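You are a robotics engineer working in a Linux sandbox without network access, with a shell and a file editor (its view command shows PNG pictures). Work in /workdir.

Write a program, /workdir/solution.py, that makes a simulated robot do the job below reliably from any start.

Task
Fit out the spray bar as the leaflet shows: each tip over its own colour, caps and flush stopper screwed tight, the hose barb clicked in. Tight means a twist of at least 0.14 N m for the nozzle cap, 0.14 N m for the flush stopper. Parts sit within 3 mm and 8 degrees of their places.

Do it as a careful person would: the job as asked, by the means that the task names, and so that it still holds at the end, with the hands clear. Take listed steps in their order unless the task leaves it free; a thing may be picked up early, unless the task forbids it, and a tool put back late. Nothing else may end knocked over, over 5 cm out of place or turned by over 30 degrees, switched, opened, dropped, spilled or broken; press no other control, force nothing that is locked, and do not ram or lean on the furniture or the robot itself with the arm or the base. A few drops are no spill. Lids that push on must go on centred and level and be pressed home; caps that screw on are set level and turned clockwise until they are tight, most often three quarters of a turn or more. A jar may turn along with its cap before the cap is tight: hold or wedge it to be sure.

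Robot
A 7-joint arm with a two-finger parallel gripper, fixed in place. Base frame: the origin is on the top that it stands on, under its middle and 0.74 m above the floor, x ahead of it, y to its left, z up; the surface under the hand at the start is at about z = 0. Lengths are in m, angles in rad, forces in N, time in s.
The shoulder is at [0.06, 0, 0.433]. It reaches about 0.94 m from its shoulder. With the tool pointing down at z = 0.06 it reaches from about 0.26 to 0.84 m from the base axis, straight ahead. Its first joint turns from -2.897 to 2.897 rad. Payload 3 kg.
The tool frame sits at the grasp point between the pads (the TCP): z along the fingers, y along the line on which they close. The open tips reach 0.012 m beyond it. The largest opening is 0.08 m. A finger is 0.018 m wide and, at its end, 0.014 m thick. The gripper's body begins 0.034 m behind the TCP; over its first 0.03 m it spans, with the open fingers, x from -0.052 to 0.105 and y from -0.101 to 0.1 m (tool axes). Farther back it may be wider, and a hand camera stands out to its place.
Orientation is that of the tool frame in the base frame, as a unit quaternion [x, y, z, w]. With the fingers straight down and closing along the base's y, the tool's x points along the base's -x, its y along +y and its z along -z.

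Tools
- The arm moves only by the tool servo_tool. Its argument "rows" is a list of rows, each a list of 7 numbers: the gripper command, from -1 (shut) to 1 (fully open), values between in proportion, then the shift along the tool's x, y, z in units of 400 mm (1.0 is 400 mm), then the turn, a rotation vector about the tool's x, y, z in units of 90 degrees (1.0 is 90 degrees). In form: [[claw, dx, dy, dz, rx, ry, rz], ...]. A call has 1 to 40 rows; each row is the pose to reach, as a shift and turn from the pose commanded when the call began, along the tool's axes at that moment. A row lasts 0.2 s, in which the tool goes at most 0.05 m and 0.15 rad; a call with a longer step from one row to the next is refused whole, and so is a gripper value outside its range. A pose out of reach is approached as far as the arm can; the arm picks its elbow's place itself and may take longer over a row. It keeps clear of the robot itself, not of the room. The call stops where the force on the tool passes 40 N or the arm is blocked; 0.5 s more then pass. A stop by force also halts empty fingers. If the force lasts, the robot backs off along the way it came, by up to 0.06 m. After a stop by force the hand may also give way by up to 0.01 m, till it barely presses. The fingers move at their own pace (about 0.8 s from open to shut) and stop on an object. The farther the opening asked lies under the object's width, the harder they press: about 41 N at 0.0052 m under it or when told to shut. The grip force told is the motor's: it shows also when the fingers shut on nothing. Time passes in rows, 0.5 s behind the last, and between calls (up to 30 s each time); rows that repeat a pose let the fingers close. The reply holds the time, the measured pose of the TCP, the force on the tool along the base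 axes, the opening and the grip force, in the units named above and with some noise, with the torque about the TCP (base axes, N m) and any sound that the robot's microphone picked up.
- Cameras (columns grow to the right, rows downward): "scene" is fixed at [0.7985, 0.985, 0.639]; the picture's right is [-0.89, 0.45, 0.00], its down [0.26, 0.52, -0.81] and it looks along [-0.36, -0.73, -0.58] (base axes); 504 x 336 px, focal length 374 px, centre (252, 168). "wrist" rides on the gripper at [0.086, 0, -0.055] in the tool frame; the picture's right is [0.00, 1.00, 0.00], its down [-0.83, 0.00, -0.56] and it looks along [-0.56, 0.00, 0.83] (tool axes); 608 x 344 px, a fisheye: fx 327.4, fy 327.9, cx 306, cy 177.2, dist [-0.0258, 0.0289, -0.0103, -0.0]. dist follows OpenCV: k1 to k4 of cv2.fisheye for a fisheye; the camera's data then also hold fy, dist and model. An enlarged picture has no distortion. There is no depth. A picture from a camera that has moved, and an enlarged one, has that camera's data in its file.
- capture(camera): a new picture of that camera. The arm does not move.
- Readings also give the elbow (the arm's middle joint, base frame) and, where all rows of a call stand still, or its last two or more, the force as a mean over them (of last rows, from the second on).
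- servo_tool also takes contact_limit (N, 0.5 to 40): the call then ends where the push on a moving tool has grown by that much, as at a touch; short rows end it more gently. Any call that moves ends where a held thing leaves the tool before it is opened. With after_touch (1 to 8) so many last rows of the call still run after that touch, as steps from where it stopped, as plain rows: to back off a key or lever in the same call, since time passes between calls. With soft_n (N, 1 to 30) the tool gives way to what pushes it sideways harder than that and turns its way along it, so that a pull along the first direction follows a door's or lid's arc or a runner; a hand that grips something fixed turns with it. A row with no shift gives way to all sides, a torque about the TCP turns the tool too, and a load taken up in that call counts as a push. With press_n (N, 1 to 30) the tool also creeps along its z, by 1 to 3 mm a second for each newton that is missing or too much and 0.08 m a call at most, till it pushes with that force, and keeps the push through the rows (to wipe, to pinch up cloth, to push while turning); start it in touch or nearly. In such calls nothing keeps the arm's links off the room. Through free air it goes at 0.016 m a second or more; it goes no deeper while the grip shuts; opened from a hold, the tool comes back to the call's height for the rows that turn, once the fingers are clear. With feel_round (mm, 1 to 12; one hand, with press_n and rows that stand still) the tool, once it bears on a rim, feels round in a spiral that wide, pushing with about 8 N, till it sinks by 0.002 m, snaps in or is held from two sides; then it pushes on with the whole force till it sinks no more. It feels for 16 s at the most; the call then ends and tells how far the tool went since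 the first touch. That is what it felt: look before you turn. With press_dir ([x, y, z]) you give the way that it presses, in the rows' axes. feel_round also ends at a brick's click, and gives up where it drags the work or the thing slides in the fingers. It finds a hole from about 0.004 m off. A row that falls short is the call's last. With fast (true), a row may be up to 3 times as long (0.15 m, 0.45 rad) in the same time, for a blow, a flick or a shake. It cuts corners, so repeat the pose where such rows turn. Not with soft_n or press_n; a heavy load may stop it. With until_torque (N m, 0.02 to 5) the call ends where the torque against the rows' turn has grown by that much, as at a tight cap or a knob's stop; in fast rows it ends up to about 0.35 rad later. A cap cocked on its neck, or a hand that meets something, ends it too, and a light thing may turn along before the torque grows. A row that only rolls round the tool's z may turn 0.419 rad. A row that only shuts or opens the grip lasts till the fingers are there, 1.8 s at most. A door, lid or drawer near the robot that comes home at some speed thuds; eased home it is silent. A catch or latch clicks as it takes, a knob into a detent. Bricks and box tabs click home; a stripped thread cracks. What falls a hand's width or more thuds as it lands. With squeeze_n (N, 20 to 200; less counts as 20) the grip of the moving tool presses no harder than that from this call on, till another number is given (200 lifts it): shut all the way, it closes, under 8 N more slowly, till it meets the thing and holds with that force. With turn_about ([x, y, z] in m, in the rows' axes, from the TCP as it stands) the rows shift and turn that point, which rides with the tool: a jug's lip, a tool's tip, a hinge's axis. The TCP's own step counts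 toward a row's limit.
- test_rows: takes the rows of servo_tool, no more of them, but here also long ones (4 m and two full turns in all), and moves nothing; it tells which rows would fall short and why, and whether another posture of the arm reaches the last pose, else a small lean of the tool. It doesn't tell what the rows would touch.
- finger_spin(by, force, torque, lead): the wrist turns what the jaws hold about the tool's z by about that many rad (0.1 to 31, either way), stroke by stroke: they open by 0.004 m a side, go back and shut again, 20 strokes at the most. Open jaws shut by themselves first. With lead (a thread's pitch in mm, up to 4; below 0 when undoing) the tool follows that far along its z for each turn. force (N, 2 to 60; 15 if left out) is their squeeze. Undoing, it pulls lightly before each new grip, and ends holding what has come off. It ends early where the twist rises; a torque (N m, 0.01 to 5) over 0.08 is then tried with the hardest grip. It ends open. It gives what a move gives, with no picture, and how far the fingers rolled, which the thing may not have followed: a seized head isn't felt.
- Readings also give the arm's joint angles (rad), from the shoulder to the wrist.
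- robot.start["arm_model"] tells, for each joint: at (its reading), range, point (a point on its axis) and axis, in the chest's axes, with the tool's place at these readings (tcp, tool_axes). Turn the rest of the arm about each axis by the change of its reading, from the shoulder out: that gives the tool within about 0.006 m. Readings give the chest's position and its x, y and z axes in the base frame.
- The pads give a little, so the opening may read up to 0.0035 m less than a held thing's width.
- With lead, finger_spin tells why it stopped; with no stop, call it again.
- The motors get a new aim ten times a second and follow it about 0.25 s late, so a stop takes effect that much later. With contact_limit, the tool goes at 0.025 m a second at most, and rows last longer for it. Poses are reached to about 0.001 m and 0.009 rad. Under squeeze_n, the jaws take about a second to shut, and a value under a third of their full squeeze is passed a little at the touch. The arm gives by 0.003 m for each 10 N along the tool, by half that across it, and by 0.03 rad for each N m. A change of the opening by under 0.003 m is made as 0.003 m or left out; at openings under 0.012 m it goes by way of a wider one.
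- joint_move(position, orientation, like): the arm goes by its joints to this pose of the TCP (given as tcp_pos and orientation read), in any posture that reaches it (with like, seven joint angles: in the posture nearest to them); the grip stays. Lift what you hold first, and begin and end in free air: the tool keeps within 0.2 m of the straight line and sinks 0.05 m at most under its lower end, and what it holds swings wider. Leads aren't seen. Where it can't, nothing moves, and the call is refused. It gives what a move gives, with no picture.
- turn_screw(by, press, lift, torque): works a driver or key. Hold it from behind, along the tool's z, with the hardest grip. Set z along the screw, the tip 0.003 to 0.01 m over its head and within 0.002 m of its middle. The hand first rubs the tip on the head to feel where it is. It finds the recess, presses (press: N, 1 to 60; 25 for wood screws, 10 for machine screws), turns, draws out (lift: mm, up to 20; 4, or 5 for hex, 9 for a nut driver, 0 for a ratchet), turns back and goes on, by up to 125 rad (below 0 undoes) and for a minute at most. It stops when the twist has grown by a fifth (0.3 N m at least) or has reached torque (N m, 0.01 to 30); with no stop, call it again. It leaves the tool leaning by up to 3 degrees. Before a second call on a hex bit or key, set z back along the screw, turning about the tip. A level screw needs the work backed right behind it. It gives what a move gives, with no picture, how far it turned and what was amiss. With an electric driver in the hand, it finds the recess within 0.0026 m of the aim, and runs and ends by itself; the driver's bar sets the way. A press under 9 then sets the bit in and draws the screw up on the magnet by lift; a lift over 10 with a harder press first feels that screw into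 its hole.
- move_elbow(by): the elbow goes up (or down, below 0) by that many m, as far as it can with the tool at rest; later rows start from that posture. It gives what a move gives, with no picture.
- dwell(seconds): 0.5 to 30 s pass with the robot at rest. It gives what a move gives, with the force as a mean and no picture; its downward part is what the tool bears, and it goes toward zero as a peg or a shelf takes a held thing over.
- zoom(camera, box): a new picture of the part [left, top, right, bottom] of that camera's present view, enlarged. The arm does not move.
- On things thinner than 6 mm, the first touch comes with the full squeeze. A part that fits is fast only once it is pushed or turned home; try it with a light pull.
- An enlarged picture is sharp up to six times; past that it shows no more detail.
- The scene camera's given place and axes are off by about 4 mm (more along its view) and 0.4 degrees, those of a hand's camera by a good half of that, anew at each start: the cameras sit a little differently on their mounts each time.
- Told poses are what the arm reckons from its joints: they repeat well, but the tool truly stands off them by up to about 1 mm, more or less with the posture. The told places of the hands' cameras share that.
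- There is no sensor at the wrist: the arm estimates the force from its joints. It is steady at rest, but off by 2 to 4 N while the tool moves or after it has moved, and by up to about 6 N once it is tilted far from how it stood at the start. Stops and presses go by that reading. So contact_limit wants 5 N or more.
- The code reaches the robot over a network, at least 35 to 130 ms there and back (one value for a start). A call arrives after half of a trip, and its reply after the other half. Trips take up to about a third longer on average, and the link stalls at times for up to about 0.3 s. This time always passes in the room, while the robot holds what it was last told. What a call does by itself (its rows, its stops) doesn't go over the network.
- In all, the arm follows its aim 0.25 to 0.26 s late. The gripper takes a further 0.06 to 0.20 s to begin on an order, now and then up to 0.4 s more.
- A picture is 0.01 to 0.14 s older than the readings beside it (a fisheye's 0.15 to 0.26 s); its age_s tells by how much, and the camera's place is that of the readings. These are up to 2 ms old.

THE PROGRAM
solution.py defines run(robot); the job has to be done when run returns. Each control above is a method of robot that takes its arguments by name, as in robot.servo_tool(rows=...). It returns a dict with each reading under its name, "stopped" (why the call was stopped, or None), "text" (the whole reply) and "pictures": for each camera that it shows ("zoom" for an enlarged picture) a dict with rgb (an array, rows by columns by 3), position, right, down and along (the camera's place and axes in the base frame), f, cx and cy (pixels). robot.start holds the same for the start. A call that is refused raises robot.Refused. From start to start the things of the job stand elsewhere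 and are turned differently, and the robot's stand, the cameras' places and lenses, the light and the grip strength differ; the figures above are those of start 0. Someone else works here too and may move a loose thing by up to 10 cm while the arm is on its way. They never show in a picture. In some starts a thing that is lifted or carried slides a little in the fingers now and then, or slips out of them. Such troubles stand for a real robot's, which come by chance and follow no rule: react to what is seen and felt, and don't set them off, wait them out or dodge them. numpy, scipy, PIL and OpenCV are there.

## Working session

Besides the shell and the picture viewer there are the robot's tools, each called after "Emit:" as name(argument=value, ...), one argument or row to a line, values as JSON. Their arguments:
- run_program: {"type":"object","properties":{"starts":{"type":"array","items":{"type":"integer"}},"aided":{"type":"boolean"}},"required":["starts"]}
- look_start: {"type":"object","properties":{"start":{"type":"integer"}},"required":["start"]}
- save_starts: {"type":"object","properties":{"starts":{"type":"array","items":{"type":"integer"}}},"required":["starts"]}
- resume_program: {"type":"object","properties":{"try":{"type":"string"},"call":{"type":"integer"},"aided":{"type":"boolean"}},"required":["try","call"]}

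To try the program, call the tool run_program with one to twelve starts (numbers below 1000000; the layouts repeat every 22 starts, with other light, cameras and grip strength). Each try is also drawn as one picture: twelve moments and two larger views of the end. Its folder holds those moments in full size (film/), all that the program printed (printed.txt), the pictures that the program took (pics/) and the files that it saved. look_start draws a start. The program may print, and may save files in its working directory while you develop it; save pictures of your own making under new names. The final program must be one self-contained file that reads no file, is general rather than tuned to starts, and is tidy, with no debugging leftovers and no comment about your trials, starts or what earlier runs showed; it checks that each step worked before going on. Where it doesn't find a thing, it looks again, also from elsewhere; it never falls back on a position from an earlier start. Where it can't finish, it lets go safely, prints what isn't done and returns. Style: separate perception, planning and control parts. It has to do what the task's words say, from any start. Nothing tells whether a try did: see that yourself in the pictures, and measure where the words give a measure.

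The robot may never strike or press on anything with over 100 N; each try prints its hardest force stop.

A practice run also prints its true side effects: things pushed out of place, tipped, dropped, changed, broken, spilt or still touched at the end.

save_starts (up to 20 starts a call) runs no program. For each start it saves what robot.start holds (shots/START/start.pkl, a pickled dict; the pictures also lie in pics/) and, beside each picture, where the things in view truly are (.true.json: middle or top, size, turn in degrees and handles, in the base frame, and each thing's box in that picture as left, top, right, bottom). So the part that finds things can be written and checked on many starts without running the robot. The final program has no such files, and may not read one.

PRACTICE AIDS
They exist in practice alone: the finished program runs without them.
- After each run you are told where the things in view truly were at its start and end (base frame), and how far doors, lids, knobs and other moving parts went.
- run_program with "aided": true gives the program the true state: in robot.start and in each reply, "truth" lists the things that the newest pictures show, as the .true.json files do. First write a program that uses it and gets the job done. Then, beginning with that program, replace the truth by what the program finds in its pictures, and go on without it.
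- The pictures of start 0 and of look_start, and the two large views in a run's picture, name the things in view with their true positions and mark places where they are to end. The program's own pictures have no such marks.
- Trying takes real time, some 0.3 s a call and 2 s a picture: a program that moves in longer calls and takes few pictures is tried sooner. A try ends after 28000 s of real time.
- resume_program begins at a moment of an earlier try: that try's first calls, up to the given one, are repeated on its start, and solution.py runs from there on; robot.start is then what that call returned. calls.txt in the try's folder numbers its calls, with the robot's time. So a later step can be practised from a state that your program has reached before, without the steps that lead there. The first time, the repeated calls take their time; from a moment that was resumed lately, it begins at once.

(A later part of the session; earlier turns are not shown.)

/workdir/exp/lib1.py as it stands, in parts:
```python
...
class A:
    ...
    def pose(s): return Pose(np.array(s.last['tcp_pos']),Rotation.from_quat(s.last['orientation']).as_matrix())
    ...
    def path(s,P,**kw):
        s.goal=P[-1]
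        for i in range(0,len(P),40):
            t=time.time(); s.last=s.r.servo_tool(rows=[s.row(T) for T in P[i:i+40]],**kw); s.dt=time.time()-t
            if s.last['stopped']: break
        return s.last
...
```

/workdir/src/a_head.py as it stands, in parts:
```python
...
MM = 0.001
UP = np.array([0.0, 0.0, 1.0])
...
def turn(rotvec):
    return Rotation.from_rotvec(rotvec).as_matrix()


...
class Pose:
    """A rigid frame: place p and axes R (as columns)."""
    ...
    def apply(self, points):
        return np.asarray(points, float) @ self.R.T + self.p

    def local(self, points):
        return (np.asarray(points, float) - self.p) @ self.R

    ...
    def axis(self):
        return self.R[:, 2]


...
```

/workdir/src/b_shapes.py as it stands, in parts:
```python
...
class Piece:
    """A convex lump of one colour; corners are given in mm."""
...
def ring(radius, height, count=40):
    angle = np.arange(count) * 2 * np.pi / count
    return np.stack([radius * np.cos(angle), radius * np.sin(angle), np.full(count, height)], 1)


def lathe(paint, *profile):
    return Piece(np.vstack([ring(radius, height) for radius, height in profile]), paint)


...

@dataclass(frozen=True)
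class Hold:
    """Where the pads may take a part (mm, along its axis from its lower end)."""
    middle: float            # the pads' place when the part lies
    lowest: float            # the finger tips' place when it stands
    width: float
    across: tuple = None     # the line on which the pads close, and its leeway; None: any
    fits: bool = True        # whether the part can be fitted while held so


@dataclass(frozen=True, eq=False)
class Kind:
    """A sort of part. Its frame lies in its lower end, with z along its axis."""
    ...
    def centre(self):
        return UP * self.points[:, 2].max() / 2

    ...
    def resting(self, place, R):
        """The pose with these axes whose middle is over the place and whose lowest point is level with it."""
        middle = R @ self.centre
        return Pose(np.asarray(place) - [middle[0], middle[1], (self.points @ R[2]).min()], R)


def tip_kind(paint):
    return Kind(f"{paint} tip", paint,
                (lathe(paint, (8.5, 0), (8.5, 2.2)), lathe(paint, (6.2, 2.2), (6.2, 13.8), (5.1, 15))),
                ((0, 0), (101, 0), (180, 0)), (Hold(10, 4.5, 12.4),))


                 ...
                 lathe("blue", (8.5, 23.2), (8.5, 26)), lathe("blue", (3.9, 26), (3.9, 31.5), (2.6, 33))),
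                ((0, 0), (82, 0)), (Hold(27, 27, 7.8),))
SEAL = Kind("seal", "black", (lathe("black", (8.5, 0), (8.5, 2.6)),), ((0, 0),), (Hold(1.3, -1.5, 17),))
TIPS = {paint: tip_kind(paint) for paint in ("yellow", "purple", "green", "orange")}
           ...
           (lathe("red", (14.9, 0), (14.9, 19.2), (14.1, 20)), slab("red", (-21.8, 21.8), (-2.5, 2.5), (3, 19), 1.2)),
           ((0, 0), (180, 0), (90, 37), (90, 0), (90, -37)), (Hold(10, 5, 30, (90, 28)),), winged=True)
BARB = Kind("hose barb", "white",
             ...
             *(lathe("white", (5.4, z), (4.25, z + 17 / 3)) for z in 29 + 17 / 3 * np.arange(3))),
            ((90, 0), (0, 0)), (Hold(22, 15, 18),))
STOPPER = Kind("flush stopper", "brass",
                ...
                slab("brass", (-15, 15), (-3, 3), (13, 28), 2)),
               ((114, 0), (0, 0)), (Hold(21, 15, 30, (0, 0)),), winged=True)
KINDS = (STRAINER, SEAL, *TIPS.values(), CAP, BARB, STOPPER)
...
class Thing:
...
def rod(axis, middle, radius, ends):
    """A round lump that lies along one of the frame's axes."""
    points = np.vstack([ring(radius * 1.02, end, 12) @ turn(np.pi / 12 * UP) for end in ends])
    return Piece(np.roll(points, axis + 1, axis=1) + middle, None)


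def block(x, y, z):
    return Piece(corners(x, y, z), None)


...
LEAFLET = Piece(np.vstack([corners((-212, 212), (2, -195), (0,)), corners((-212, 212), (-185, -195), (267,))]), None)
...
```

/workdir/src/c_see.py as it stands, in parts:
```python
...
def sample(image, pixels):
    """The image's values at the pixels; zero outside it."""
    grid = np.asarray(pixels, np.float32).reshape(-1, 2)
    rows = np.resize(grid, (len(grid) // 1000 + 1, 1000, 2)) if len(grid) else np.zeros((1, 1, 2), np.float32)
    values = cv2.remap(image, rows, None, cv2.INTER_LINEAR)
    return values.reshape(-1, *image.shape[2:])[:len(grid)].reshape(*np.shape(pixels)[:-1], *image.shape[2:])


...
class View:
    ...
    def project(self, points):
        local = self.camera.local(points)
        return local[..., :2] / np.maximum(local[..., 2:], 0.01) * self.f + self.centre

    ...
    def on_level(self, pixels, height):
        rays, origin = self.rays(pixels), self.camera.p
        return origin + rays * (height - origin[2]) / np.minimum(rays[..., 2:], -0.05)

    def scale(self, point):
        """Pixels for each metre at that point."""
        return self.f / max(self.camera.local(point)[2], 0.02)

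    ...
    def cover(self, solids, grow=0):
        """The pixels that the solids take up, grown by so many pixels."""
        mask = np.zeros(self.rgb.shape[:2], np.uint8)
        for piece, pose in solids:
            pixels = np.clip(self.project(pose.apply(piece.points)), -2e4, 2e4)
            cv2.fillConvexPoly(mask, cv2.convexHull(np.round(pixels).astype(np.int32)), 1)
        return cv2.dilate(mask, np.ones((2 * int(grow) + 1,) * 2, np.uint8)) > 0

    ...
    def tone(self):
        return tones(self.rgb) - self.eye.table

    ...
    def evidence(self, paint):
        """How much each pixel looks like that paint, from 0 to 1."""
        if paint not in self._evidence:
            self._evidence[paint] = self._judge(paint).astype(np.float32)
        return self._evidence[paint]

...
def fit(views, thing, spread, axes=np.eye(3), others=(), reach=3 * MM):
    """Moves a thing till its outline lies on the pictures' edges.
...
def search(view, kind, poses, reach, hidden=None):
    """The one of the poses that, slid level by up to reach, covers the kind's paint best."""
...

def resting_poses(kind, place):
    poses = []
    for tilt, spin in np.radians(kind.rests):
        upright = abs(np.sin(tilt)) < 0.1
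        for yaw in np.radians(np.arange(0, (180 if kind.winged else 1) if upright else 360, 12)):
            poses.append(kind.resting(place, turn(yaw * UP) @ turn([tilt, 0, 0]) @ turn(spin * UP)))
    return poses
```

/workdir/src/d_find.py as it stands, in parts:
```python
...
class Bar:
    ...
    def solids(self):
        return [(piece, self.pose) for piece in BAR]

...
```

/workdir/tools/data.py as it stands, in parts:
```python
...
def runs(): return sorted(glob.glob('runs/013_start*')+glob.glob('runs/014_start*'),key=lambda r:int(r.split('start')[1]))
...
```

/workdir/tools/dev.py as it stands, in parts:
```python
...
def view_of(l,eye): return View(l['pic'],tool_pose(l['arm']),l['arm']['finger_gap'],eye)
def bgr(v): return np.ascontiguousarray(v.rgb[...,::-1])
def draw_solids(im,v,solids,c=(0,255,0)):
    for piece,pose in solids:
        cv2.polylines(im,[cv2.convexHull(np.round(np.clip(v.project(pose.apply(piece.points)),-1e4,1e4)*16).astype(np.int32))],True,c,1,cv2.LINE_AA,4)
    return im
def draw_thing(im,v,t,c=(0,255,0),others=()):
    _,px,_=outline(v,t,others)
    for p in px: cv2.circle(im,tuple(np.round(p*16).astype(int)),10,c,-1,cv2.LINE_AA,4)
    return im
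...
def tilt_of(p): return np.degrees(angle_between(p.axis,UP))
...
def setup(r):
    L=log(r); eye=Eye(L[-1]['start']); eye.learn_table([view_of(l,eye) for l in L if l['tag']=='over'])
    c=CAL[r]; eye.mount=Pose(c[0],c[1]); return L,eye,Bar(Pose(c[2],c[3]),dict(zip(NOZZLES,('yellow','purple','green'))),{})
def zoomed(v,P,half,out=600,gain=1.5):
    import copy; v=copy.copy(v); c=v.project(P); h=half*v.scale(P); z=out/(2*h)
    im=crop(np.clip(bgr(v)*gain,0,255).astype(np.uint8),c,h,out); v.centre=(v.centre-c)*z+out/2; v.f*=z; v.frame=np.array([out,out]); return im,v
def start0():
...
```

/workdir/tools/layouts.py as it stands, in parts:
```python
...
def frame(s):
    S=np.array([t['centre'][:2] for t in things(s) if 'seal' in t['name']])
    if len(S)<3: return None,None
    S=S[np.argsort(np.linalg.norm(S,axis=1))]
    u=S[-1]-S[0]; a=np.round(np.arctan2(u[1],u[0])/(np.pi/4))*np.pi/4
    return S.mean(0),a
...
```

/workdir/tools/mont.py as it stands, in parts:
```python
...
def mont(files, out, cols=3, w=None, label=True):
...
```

```bash
cd /workdir && export PYTHONPATH=$PYTHONPATH:. && cat >> src/d_find.py <<'E'


def identify(views, kind, place, others, reach):
    """The likeliest way in which a part of the kind lies within reach of the place."""
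    hidden = views[0].cover(others, 0.8 * MM * views[0].scale(place))
    found = []
    for rest in kind.rests:
        guess = search(views[0], kind, resting_poses(kind, rest, place), reach, hidden)
        if guess.match > 0.3:
            thing = fit(views, guess, (4 * MM, 4 * MM, 4 * MM, 0.05, 0.05, 0.2), others=others)
            found.append(Thing(kind, thing.pose, np.sqrt(thing.match * guess.match) * marks_agree(views, thing)))
    return max(found, key=lambda thing: thing.match, default=None)


def marks_agree(views, thing):
    """A cap's outline is the same either way up; its closed end shows a small dark hole in a plain face."""
    if thing.kind is not CAP or abs(thing.pose.axis[2]) < 0.8:
        return 1.0
    height = 20 * MM if thing.pose.axis[2] > 0 else 0
    hole, face, rim = (np.mean([np.median(sample(view.tone[..., 2], view.project(thing.pose.apply(ring(radius * MM, height)))))
                                for view in views]) for radius in (5, 9.5, 13.4))
    closed = face - hole > 0.15 and abs(face - rim) < 0.15
    return 1.0 if closed == (height > 0) else 0.7


def spot(view, kind, level, others):
    """All parts of the kind that a view shows clear of the known solids."""
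    hidden = view.cover(list(others) + view.fingers, 1.5 * MM * view.scale(view.on_level(view.frame / 2, level)) + 1)
    mask = (view.evidence(kind.paint) > 0.5) & ~hidden
    count, labels, stats, middles = cv2.connectedComponentsWithStats(mask.astype(np.uint8))
    things = []
    for label in sorted(range(1, count), key=lambda label: -stats[label, cv2.CC_STAT_AREA]):
        place = view.on_level(middles[label], level + min(kind.centre[2], 0.01)) * [1, 1, 0] + level * UP
        share = stats[label, cv2.CC_STAT_AREA] / (kind.size * view.scale(place)) ** 2
        red, yellow, _ = np.median(view.tone[labels == label], axis=0) if 0.25 < share < 6 else (np.nan,) * 3
        if not 0.25 < share < 6 or (kind.paint in ("brass", "yellow") and (red - 0.1 * yellow > 0.07) != (kind.paint == "brass")):
            continue
        thing = identify([view], kind, place, others, 0.8 * kind.size + 6 * MM)
        if thing and thing.match > 0.4 and all(np.linalg.norm(thing.middle - t.middle) > kind.size for t in things):
            things.append(thing)
    return things
E
python3 - <<'E'
s=open('src/c_see.py').read()
a=s.index("def resting_poses")
s=s[:a]+'''def resting_poses(kind, rest, place):
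    tilt, spin = np.radians(rest)
    sweep = 360 if abs(np.sin(tilt)) > 0.1 else 180 if kind.winged else 1
    return [kind.resting(place, turn(yaw * UP) @ turn([tilt, 0, 0]) @ turn(spin * UP))
            for yaw in np.radians(np.arange(0, sweep, 12))]
'''
open('src/c_see.py','w').write(s)
E
cat >> tools/dev.py <<'E'
KN={'nozzle strainer':STRAINER,'rubber seal':SEAL,'nozzle cap':CAP,'hose barb':BARB,'flush stopper':STOPPER,**{p+' nozzle tip':k for p,k in TIPS.items()}}
LEAF={r:Pose(*x) for r,x in pickle.load(open('/workdir/tools/leaf.pkl','rb')).items()}
E
cat > /tmp/spot.py <<'E'
exec(open('tools/dev.py').read())
ims=[];good={};half=int(sys.argv[1])
for r in runs()[half::2]:
    L,eye,bar=setup(r); others=bar.solids+[(LEAFLET,LEAF[r])]
    T=[t for t in L[-1]['truth'] if t['name'] in KN]; got=set(); t0=time.time()
    for l in L:
        if l['tag']!='survey': continue
        v=view_of(l,eye)
        for k in KINDS:
            for t in spot(v,k,0.015 if k is SEAL else 0,others):
                c=[(np.linalg.norm((t.middle-x['centre'])[:2]),i) for i,x in enumerate(T) if KN[x['name']] is k]
                d,i=min(c,default=(9,-1))
                bad=d>0.012 or abs(tilt_of(t.pose)-T[i]['tilt'])>20
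                if d<0.012: got.add(i); good.setdefault(k.name,[]).append([t.match,d*1000])
                if bad or t.match<0.6:
                    im,w=zoomed(v,t.middle,0.04,200,1.2); ims.append(label(label(draw_thing(im,w,t),'%s %s %.2f'%(r[-2:],k.name[:7],t.match)),('BAD ' if bad else '')+'%.0f tilt %.0f'%(d*1000,tilt_of(t.pose)),1))
    print(r[-2:],len(T),'%.0fs'%(time.time()-t0),'missed',[(x['name'],bar.pose.local(x['centre'])[:2].round(3).tolist()) for i,x in enumerate(T) if i not in got])
for k,x in good.items(): print(k,len(x),*np.round(np.percentile(x,[0,10,50,100],axis=0).T,2))
pickle.dump(ims,open('/tmp/ims%d.pkl'%half,'wb'))
E
export OMP_NUM_THREADS=1 OPENBLAS_NUM_THREADS=1; (python3 /tmp/spot.py 0 > /tmp/o0 2>&1 &  python3 /tmp/spot.py 1 > /tmp/o1 2>&1; wait); cat /tmp/o0 /tmp/o1; rm -f /tmp/m.png; python3 -c "
import pickle;from tools.mont import mont
I=sum([pickle.load(open('/tmp/ims%d.pkl'%h,'rb')) for h in(0,1)],[]);print(len(I));mont(I[:64],'/tmp/m.png',8)"
```

```text
44 15 3s missed []
46 15 3s missed []
48 15 2s missed []
50 15 3s missed []
52 15 3s missed []
54 15 3s missed []
56 15 3s missed []
58 15 4s missed []
60 15 3s missed []
62 15 4s missed []
64 15 3s missed []
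strainer 51 [0.68 0.7  0.77 0.97] [0.05 0.69 1.63 3.05]
seal 54 [0.79 0.84 0.88 0.95] [0.2  0.76 1.56 6.17]
yellow tip 21 [0.76 0.84 0.9  0.92] [0.68 1.06 1.56 3.78]
purple tip 15 [0.6  0.61 0.68 0.86] [0.5  1.01 2.78 6.6 ]
cap 60 [0.61 0.84 0.92 0.96] [0.27 0.51 1.74 5.72]
hose barb 22 [0.73 0.8  0.9  0.95] [0.16 0.74 1.93 4.46]
flush stopper 24 [0.66 0.76 0.86 0.92] [0.22 0.73 1.07 3.58]
green tip 20 [0.49 0.58 0.67 0.74] [0.72 1.33 3.15 7.39]
orange tip 11 [0.63 0.65 0.76 0.81] [0.46 0.59 1.2  3.42]
45 15 3s missed [('nozzle strainer', [0.368, 0.222])]
47 15 2s missed []
49 15 3s missed []
51 15 3s missed []
53 15 3s missed []
55 15 3s missed []
57 15 3s missed []
59 15 3s missed []
61 15 4s missed []
63 15 4s missed []
65 15 4s missed []
strainer 53 [0.43 0.7  0.76 0.94] [0.23 0.63 1.38 4.2 ]
seal 46 [0.79 0.85 0.93 0.95] [0.29 0.62 1.58 3.51]
green tip 21 [0.53 0.58 0.63 0.74] [0.7  1.84 2.99 5.43]
cap 66 [0.76 0.88 0.93 0.97] [0.15 0.4  1.38 5.42]
hose barb 21 [0.81 0.83 0.88 0.95] [0.31 0.59 1.22 3.78]
flush stopper 21 [0.71 0.72 0.86 0.9 ] [ 0.22  0.39  1.09 11.87]
yellow tip 21 [0.6  0.75 0.89 0.94] [0.08 0.36 1.33 3.12]
purple tip 16 [0.59 0.6  0.69 0.75] [0.53 1.02 3.09 5.44]
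orange tip 11 [0.63 0.68 0.76 0.82] [0.22 0.54 1.64 9.53]
355
```

View /tmp/m.png

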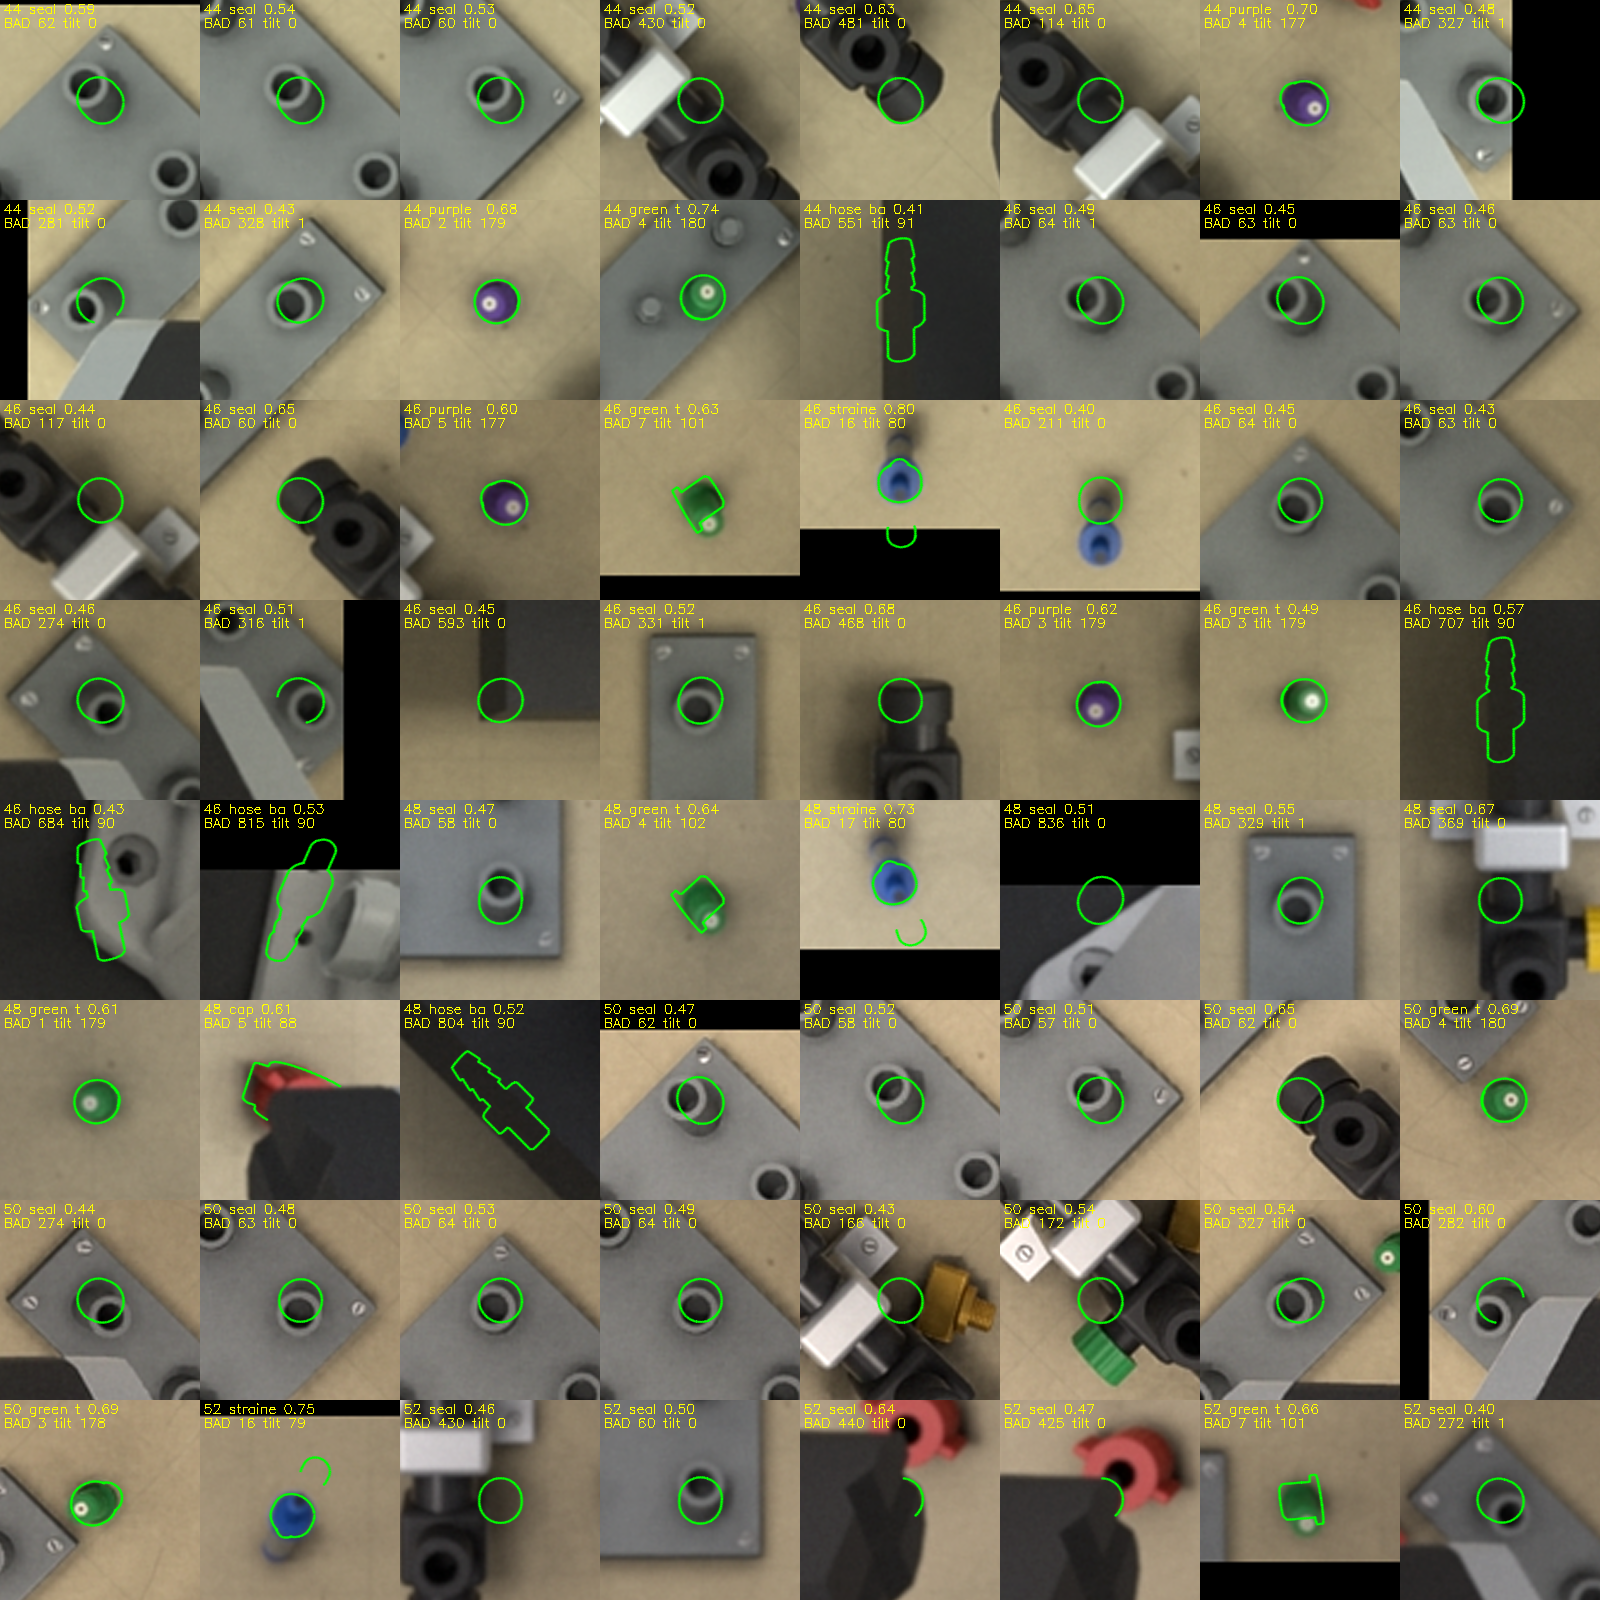

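```bash
cd /workdir && export PYTHONPATH=$PYTHONPATH:. && python3 - <<'E'
s=open('src/b_shapes.py').read()
s=s.replace('''lathe(paint, (6.2, 2.2), (6.2, 13.8), (5.1, 15))),''','''lathe(paint, (6.2, 2.2), (6.2, 13.8), (5.1, 15)),
                 lathe(None, (3.2, 14.9), (3.2, 15.1))),''')
open('src/b_shapes.py','w').write(s)
s=open('src/d_find.py').read()
s=s.replace('''            found.append(Thing(kind, thing.pose, np.sqrt(thing.match * guess.match) * marks_agree(views, thing)))''','''            usual = 1.0 if rest == kind.rests[0] else 0.92
            found.append(Thing(kind, thing.pose, np.sqrt(thing.match * guess.match) * usual * marks_agree(views, thing)))''')
open('src/d_find.py','w').write(s)
E
cat > /tmp/a.py <<'E'
exec(open('tools/dev.py').read())
L,eye,bar,res=start0(); ims=[]; L8=pickle.load(open('runs/008_start0/log.pkl','rb'))
for tag,k,z in(('tip',TIPS['purple'],0),('seal',SEAL,0.015)):
    V=[view_of(l,eye) for l in L if l['tag']==tag]
    P=V[0].on_level(V[0].frame/2,z+k.centre[2])*[1,1,0]+z*UP
    f=identify(V,k,P,[],0.012); print(tag,f.match,f.pose.p,tilt_of(f.pose))
    for v in V[:3]:
        im,w=zoomed(v,f.middle,0.016,400,1.5); ims.append(draw_thing(im,w,f))
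for i,k,z in((8,TIPS['purple'],0.017),(4,SEAL,0.011),(5,SEAL,0.011)):
    v=view_of(L8[i],eye); f=fit([v],Thing(k,Pose(v.tool.p-z*UP,np.eye(3))),[0.002]*3+[0.05]*3); print(f.match,v.tool.local(f.pose.p),tilt_of(f.pose))
    im,w=zoomed(v,f.middle,0.016,400,1.5); ims.append(draw_thing(im,w,f))
mont(ims,'/tmp/m.png',4)
res={}
for r in runs():
    L,eye,bar=setup(r); others=bar.solids+[(LEAFLET,LEAF[r])]
    for l in L:
        if l['tag'] not in KN: continue
        v=view_of(l,eye); k=KN[l['tag']]
        t=min([t for t in L[-1]['truth'] if t['name']==l['tag']],key=lambda t:np.linalg.norm(v.project(np.array(t['centre']))-304))
        f=identify([v],k,np.array([*t['centre'][:2],0.015*(k is SEAL)]),others,0.012)
        if f is None or abs(tilt_of(f.pose)-t['tilt'])>8 or f.match<0.7: print(r[-2:],k.name,f and (round(f.match,2),round(tilt_of(f.pose))),t['tilt'])
        if f: res.setdefault(k.name,[]).append(f.match)
for k,x in res.items(): print(k,len(x),np.round(np.percentile(x,[0,10,50,100]),2))
E
rm /tmp/m.png; python3 /tmp/a.py
```

```text
tip 0.8838209188206406 [0.3679 0.1009 0.0003] 0.48895504739295803
seal 0.8561098448703732 [0.612  0.4768 0.0162] 0.4027282026539972
0.9268515110015869 [-0.0025  0.      0.0191] 0.4791533429449277
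1.0 [-0.0017  0.0001  0.0118] 4.994300570181288
0.9985942840576172 [-0.0016  0.0001  0.0118] 4.8772673756831715
53 strainer (np.float64(0.65), 73) 82
strainer 61 [0.65 0.83 0.86 0.95]
purple tip 21 [0.85 0.87 0.89 0.93]
cap 64 [0.85 0.87 0.9  0.95]
hose barb 20 [0.74 0.83 0.89 0.96]
flush stopper 22 [0.9  0.91 0.95 0.97]
yellow tip 21 [0.93 0.93 0.94 0.95]
seal 22 [0.92 0.92 0.93 0.96]
green tip 22 [0.88 0.9  0.9  0.93]
orange tip 22 [0.92 0.92 0.93 0.95]
```

View /tmp/m.png

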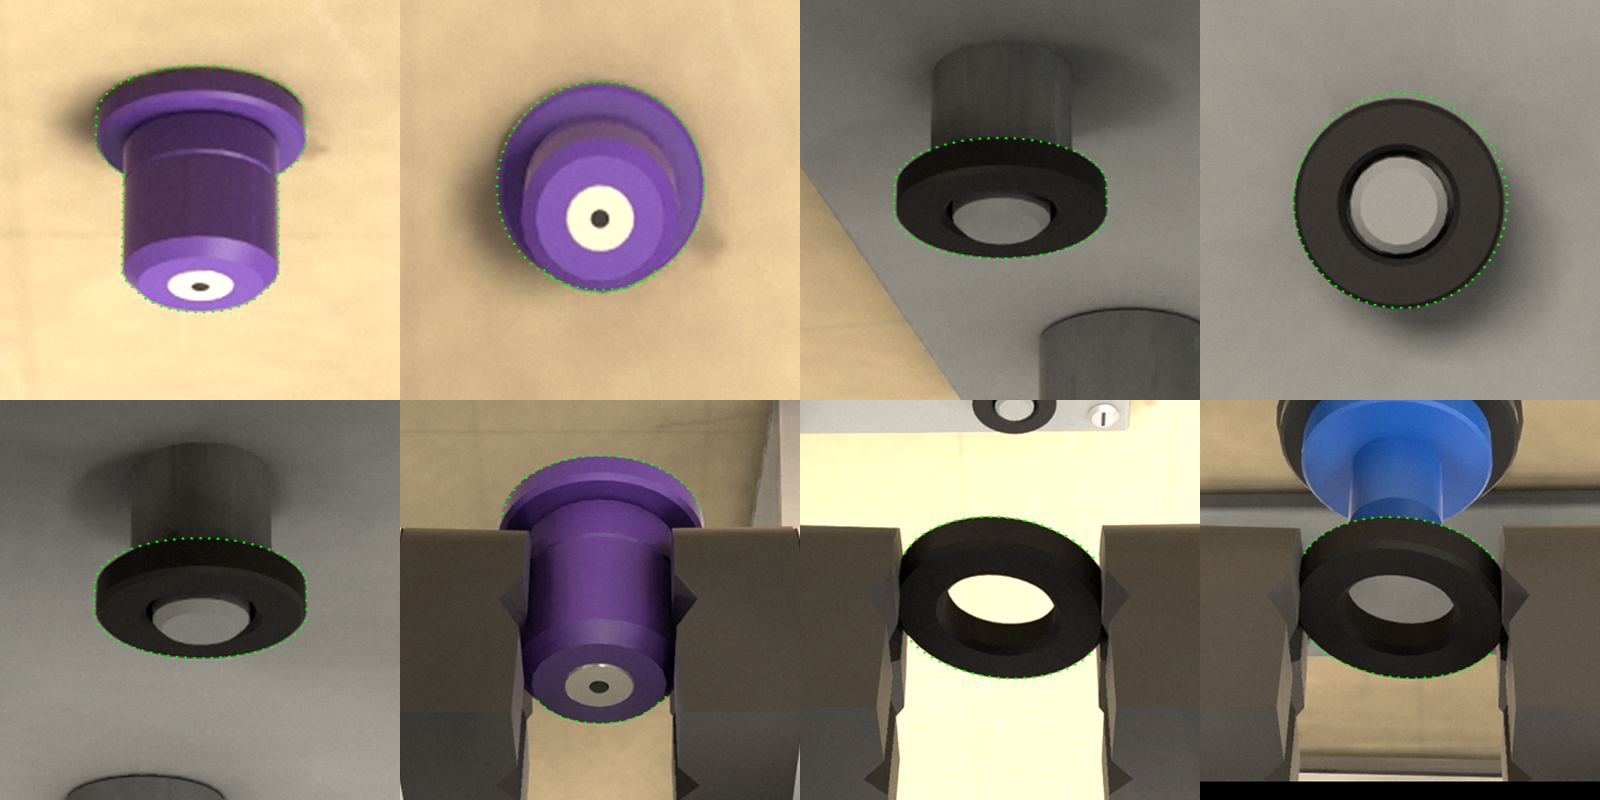

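```bash
cd /workdir
python3 - <<'E'
s=open('src/b_shapes.py').read()
a=s.index("@dataclass(frozen=True)\nclass Hold"); b=s.index("@dataclass(frozen=True, eq=False)\nclass Kind")
s=s[:a]+'''@dataclass(frozen=True)
class Hold:
    """Where the pads may take a part (mm, along its axis from its lower end)."""
    span: tuple              # the stretch that the pads may touch
    width: float
    lowest: float = -np.inf  # the fingers stay above this place ...
    highest: float = np.inf  # ... and below this one
    across: tuple = None     # the line on which the pads close and its leeway (degrees); None: any
    fits: bool = True        # whether the part can be fitted while held so


'''+s[b:]
s=s.replace("(Hold(27, 27, 7.8),))","(Hold((26.5, 31.5), 7.8, lowest=26.8), Hold((23.2, 26), 17, lowest=17)))")
s=s.replace("(Hold(1.3, -1.5, 17),))","(Hold((0, 2.6), 17, lowest=-3),))")
s=s.replace("(Hold(10, 4.5, 12.4),))","(Hold((7, 13.8), 12.4, lowest=5.5),))")
s=s.replace("(Hold(10, 5, 30, (90, 28)),)","(Hold((7, 19), 30, lowest=6, across=(90, 28)),)")
s=s.replace("(Hold(22, 15, 18),))","(Hold((14.5, 23), 18, lowest=9), Hold((29, 41), 10.5, lowest=25),\n                                Hold((2, 12), 10, highest=13, fits=False)))")
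s=s.replace("(Hold(21, 15, 30, (0, 0)),), winged=True)","(Hold((15, 26), 30, lowest=8, across=(0, 0)),\n                                    Hold((1, 8), 11.7, highest=8.5, fits=False)), winged=True)")
s+='''HAND = (block((-20, 20), (-102, 101), (-60, -34)), block((-31, 31), (-102, 101), (-108, -60)),
        block((-52, -29), (-17, 17), (-81, -45)),
        Piece([(x, y, z) for x, z in ((96, -47), (109, -67), (72, -63), (85, -83), (30, -86), (30, -98)) for y in (-13, 13)], None))

# The robot's stand, in the base frame.
STAND = [(piece, Pose(np.zeros(3), np.eye(3))) for piece in (
    block((-200, 152), (-132, 222), (0, 102)), rod(2, (10, 0, 0), 120, (100, 240)),
    rod(2, (60, 0, 0), 85, (240, 500)), rod(2, (-150, 170, 0), 40, (100, 1200)))]
'''
open('src/b_shapes.py','w').write(s)
E
git init -q 2>/dev/null; printf 'runs\nshots\npics\nstart0\n__pycache__\n' > .gitignore; git add -A >/dev/null 2>&1; git -c user.name=me -c user.email=me@x commit -qm perception; python3 - <<'E'
import sys; sys.path.insert(0,'.')
exec(open('tools/dev.py').read())
# the stand: check the model on a few views, in different starts
ims=[]
for r in [runs()[i] for i in (0,2,12)]:
    L,eye,bar=setup(r); l=[l for l in L if l['tag']=='survey'][2]; v=view_of(l,eye); ims.append(draw_solids(bgr(v),v,STAND[:2]))
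    p=L[-1]['start']['pictures']['scene']
    class S:
        def project(s,P): d=P-np.array(p['position']); return np.stack([d@p['right'],d@p['down']],-1)/(d@p['along'])[:,None]*p['f']+[p['cx'],p['cy']]
    ims.append(draw_solids(np.ascontiguousarray(p['rgb'][...,::-1]),S(),STAND))
mont(ims[::2]+ims[1::2],'/tmp/m.png',3,500)
E
```

```text
bash: git: command not found
```

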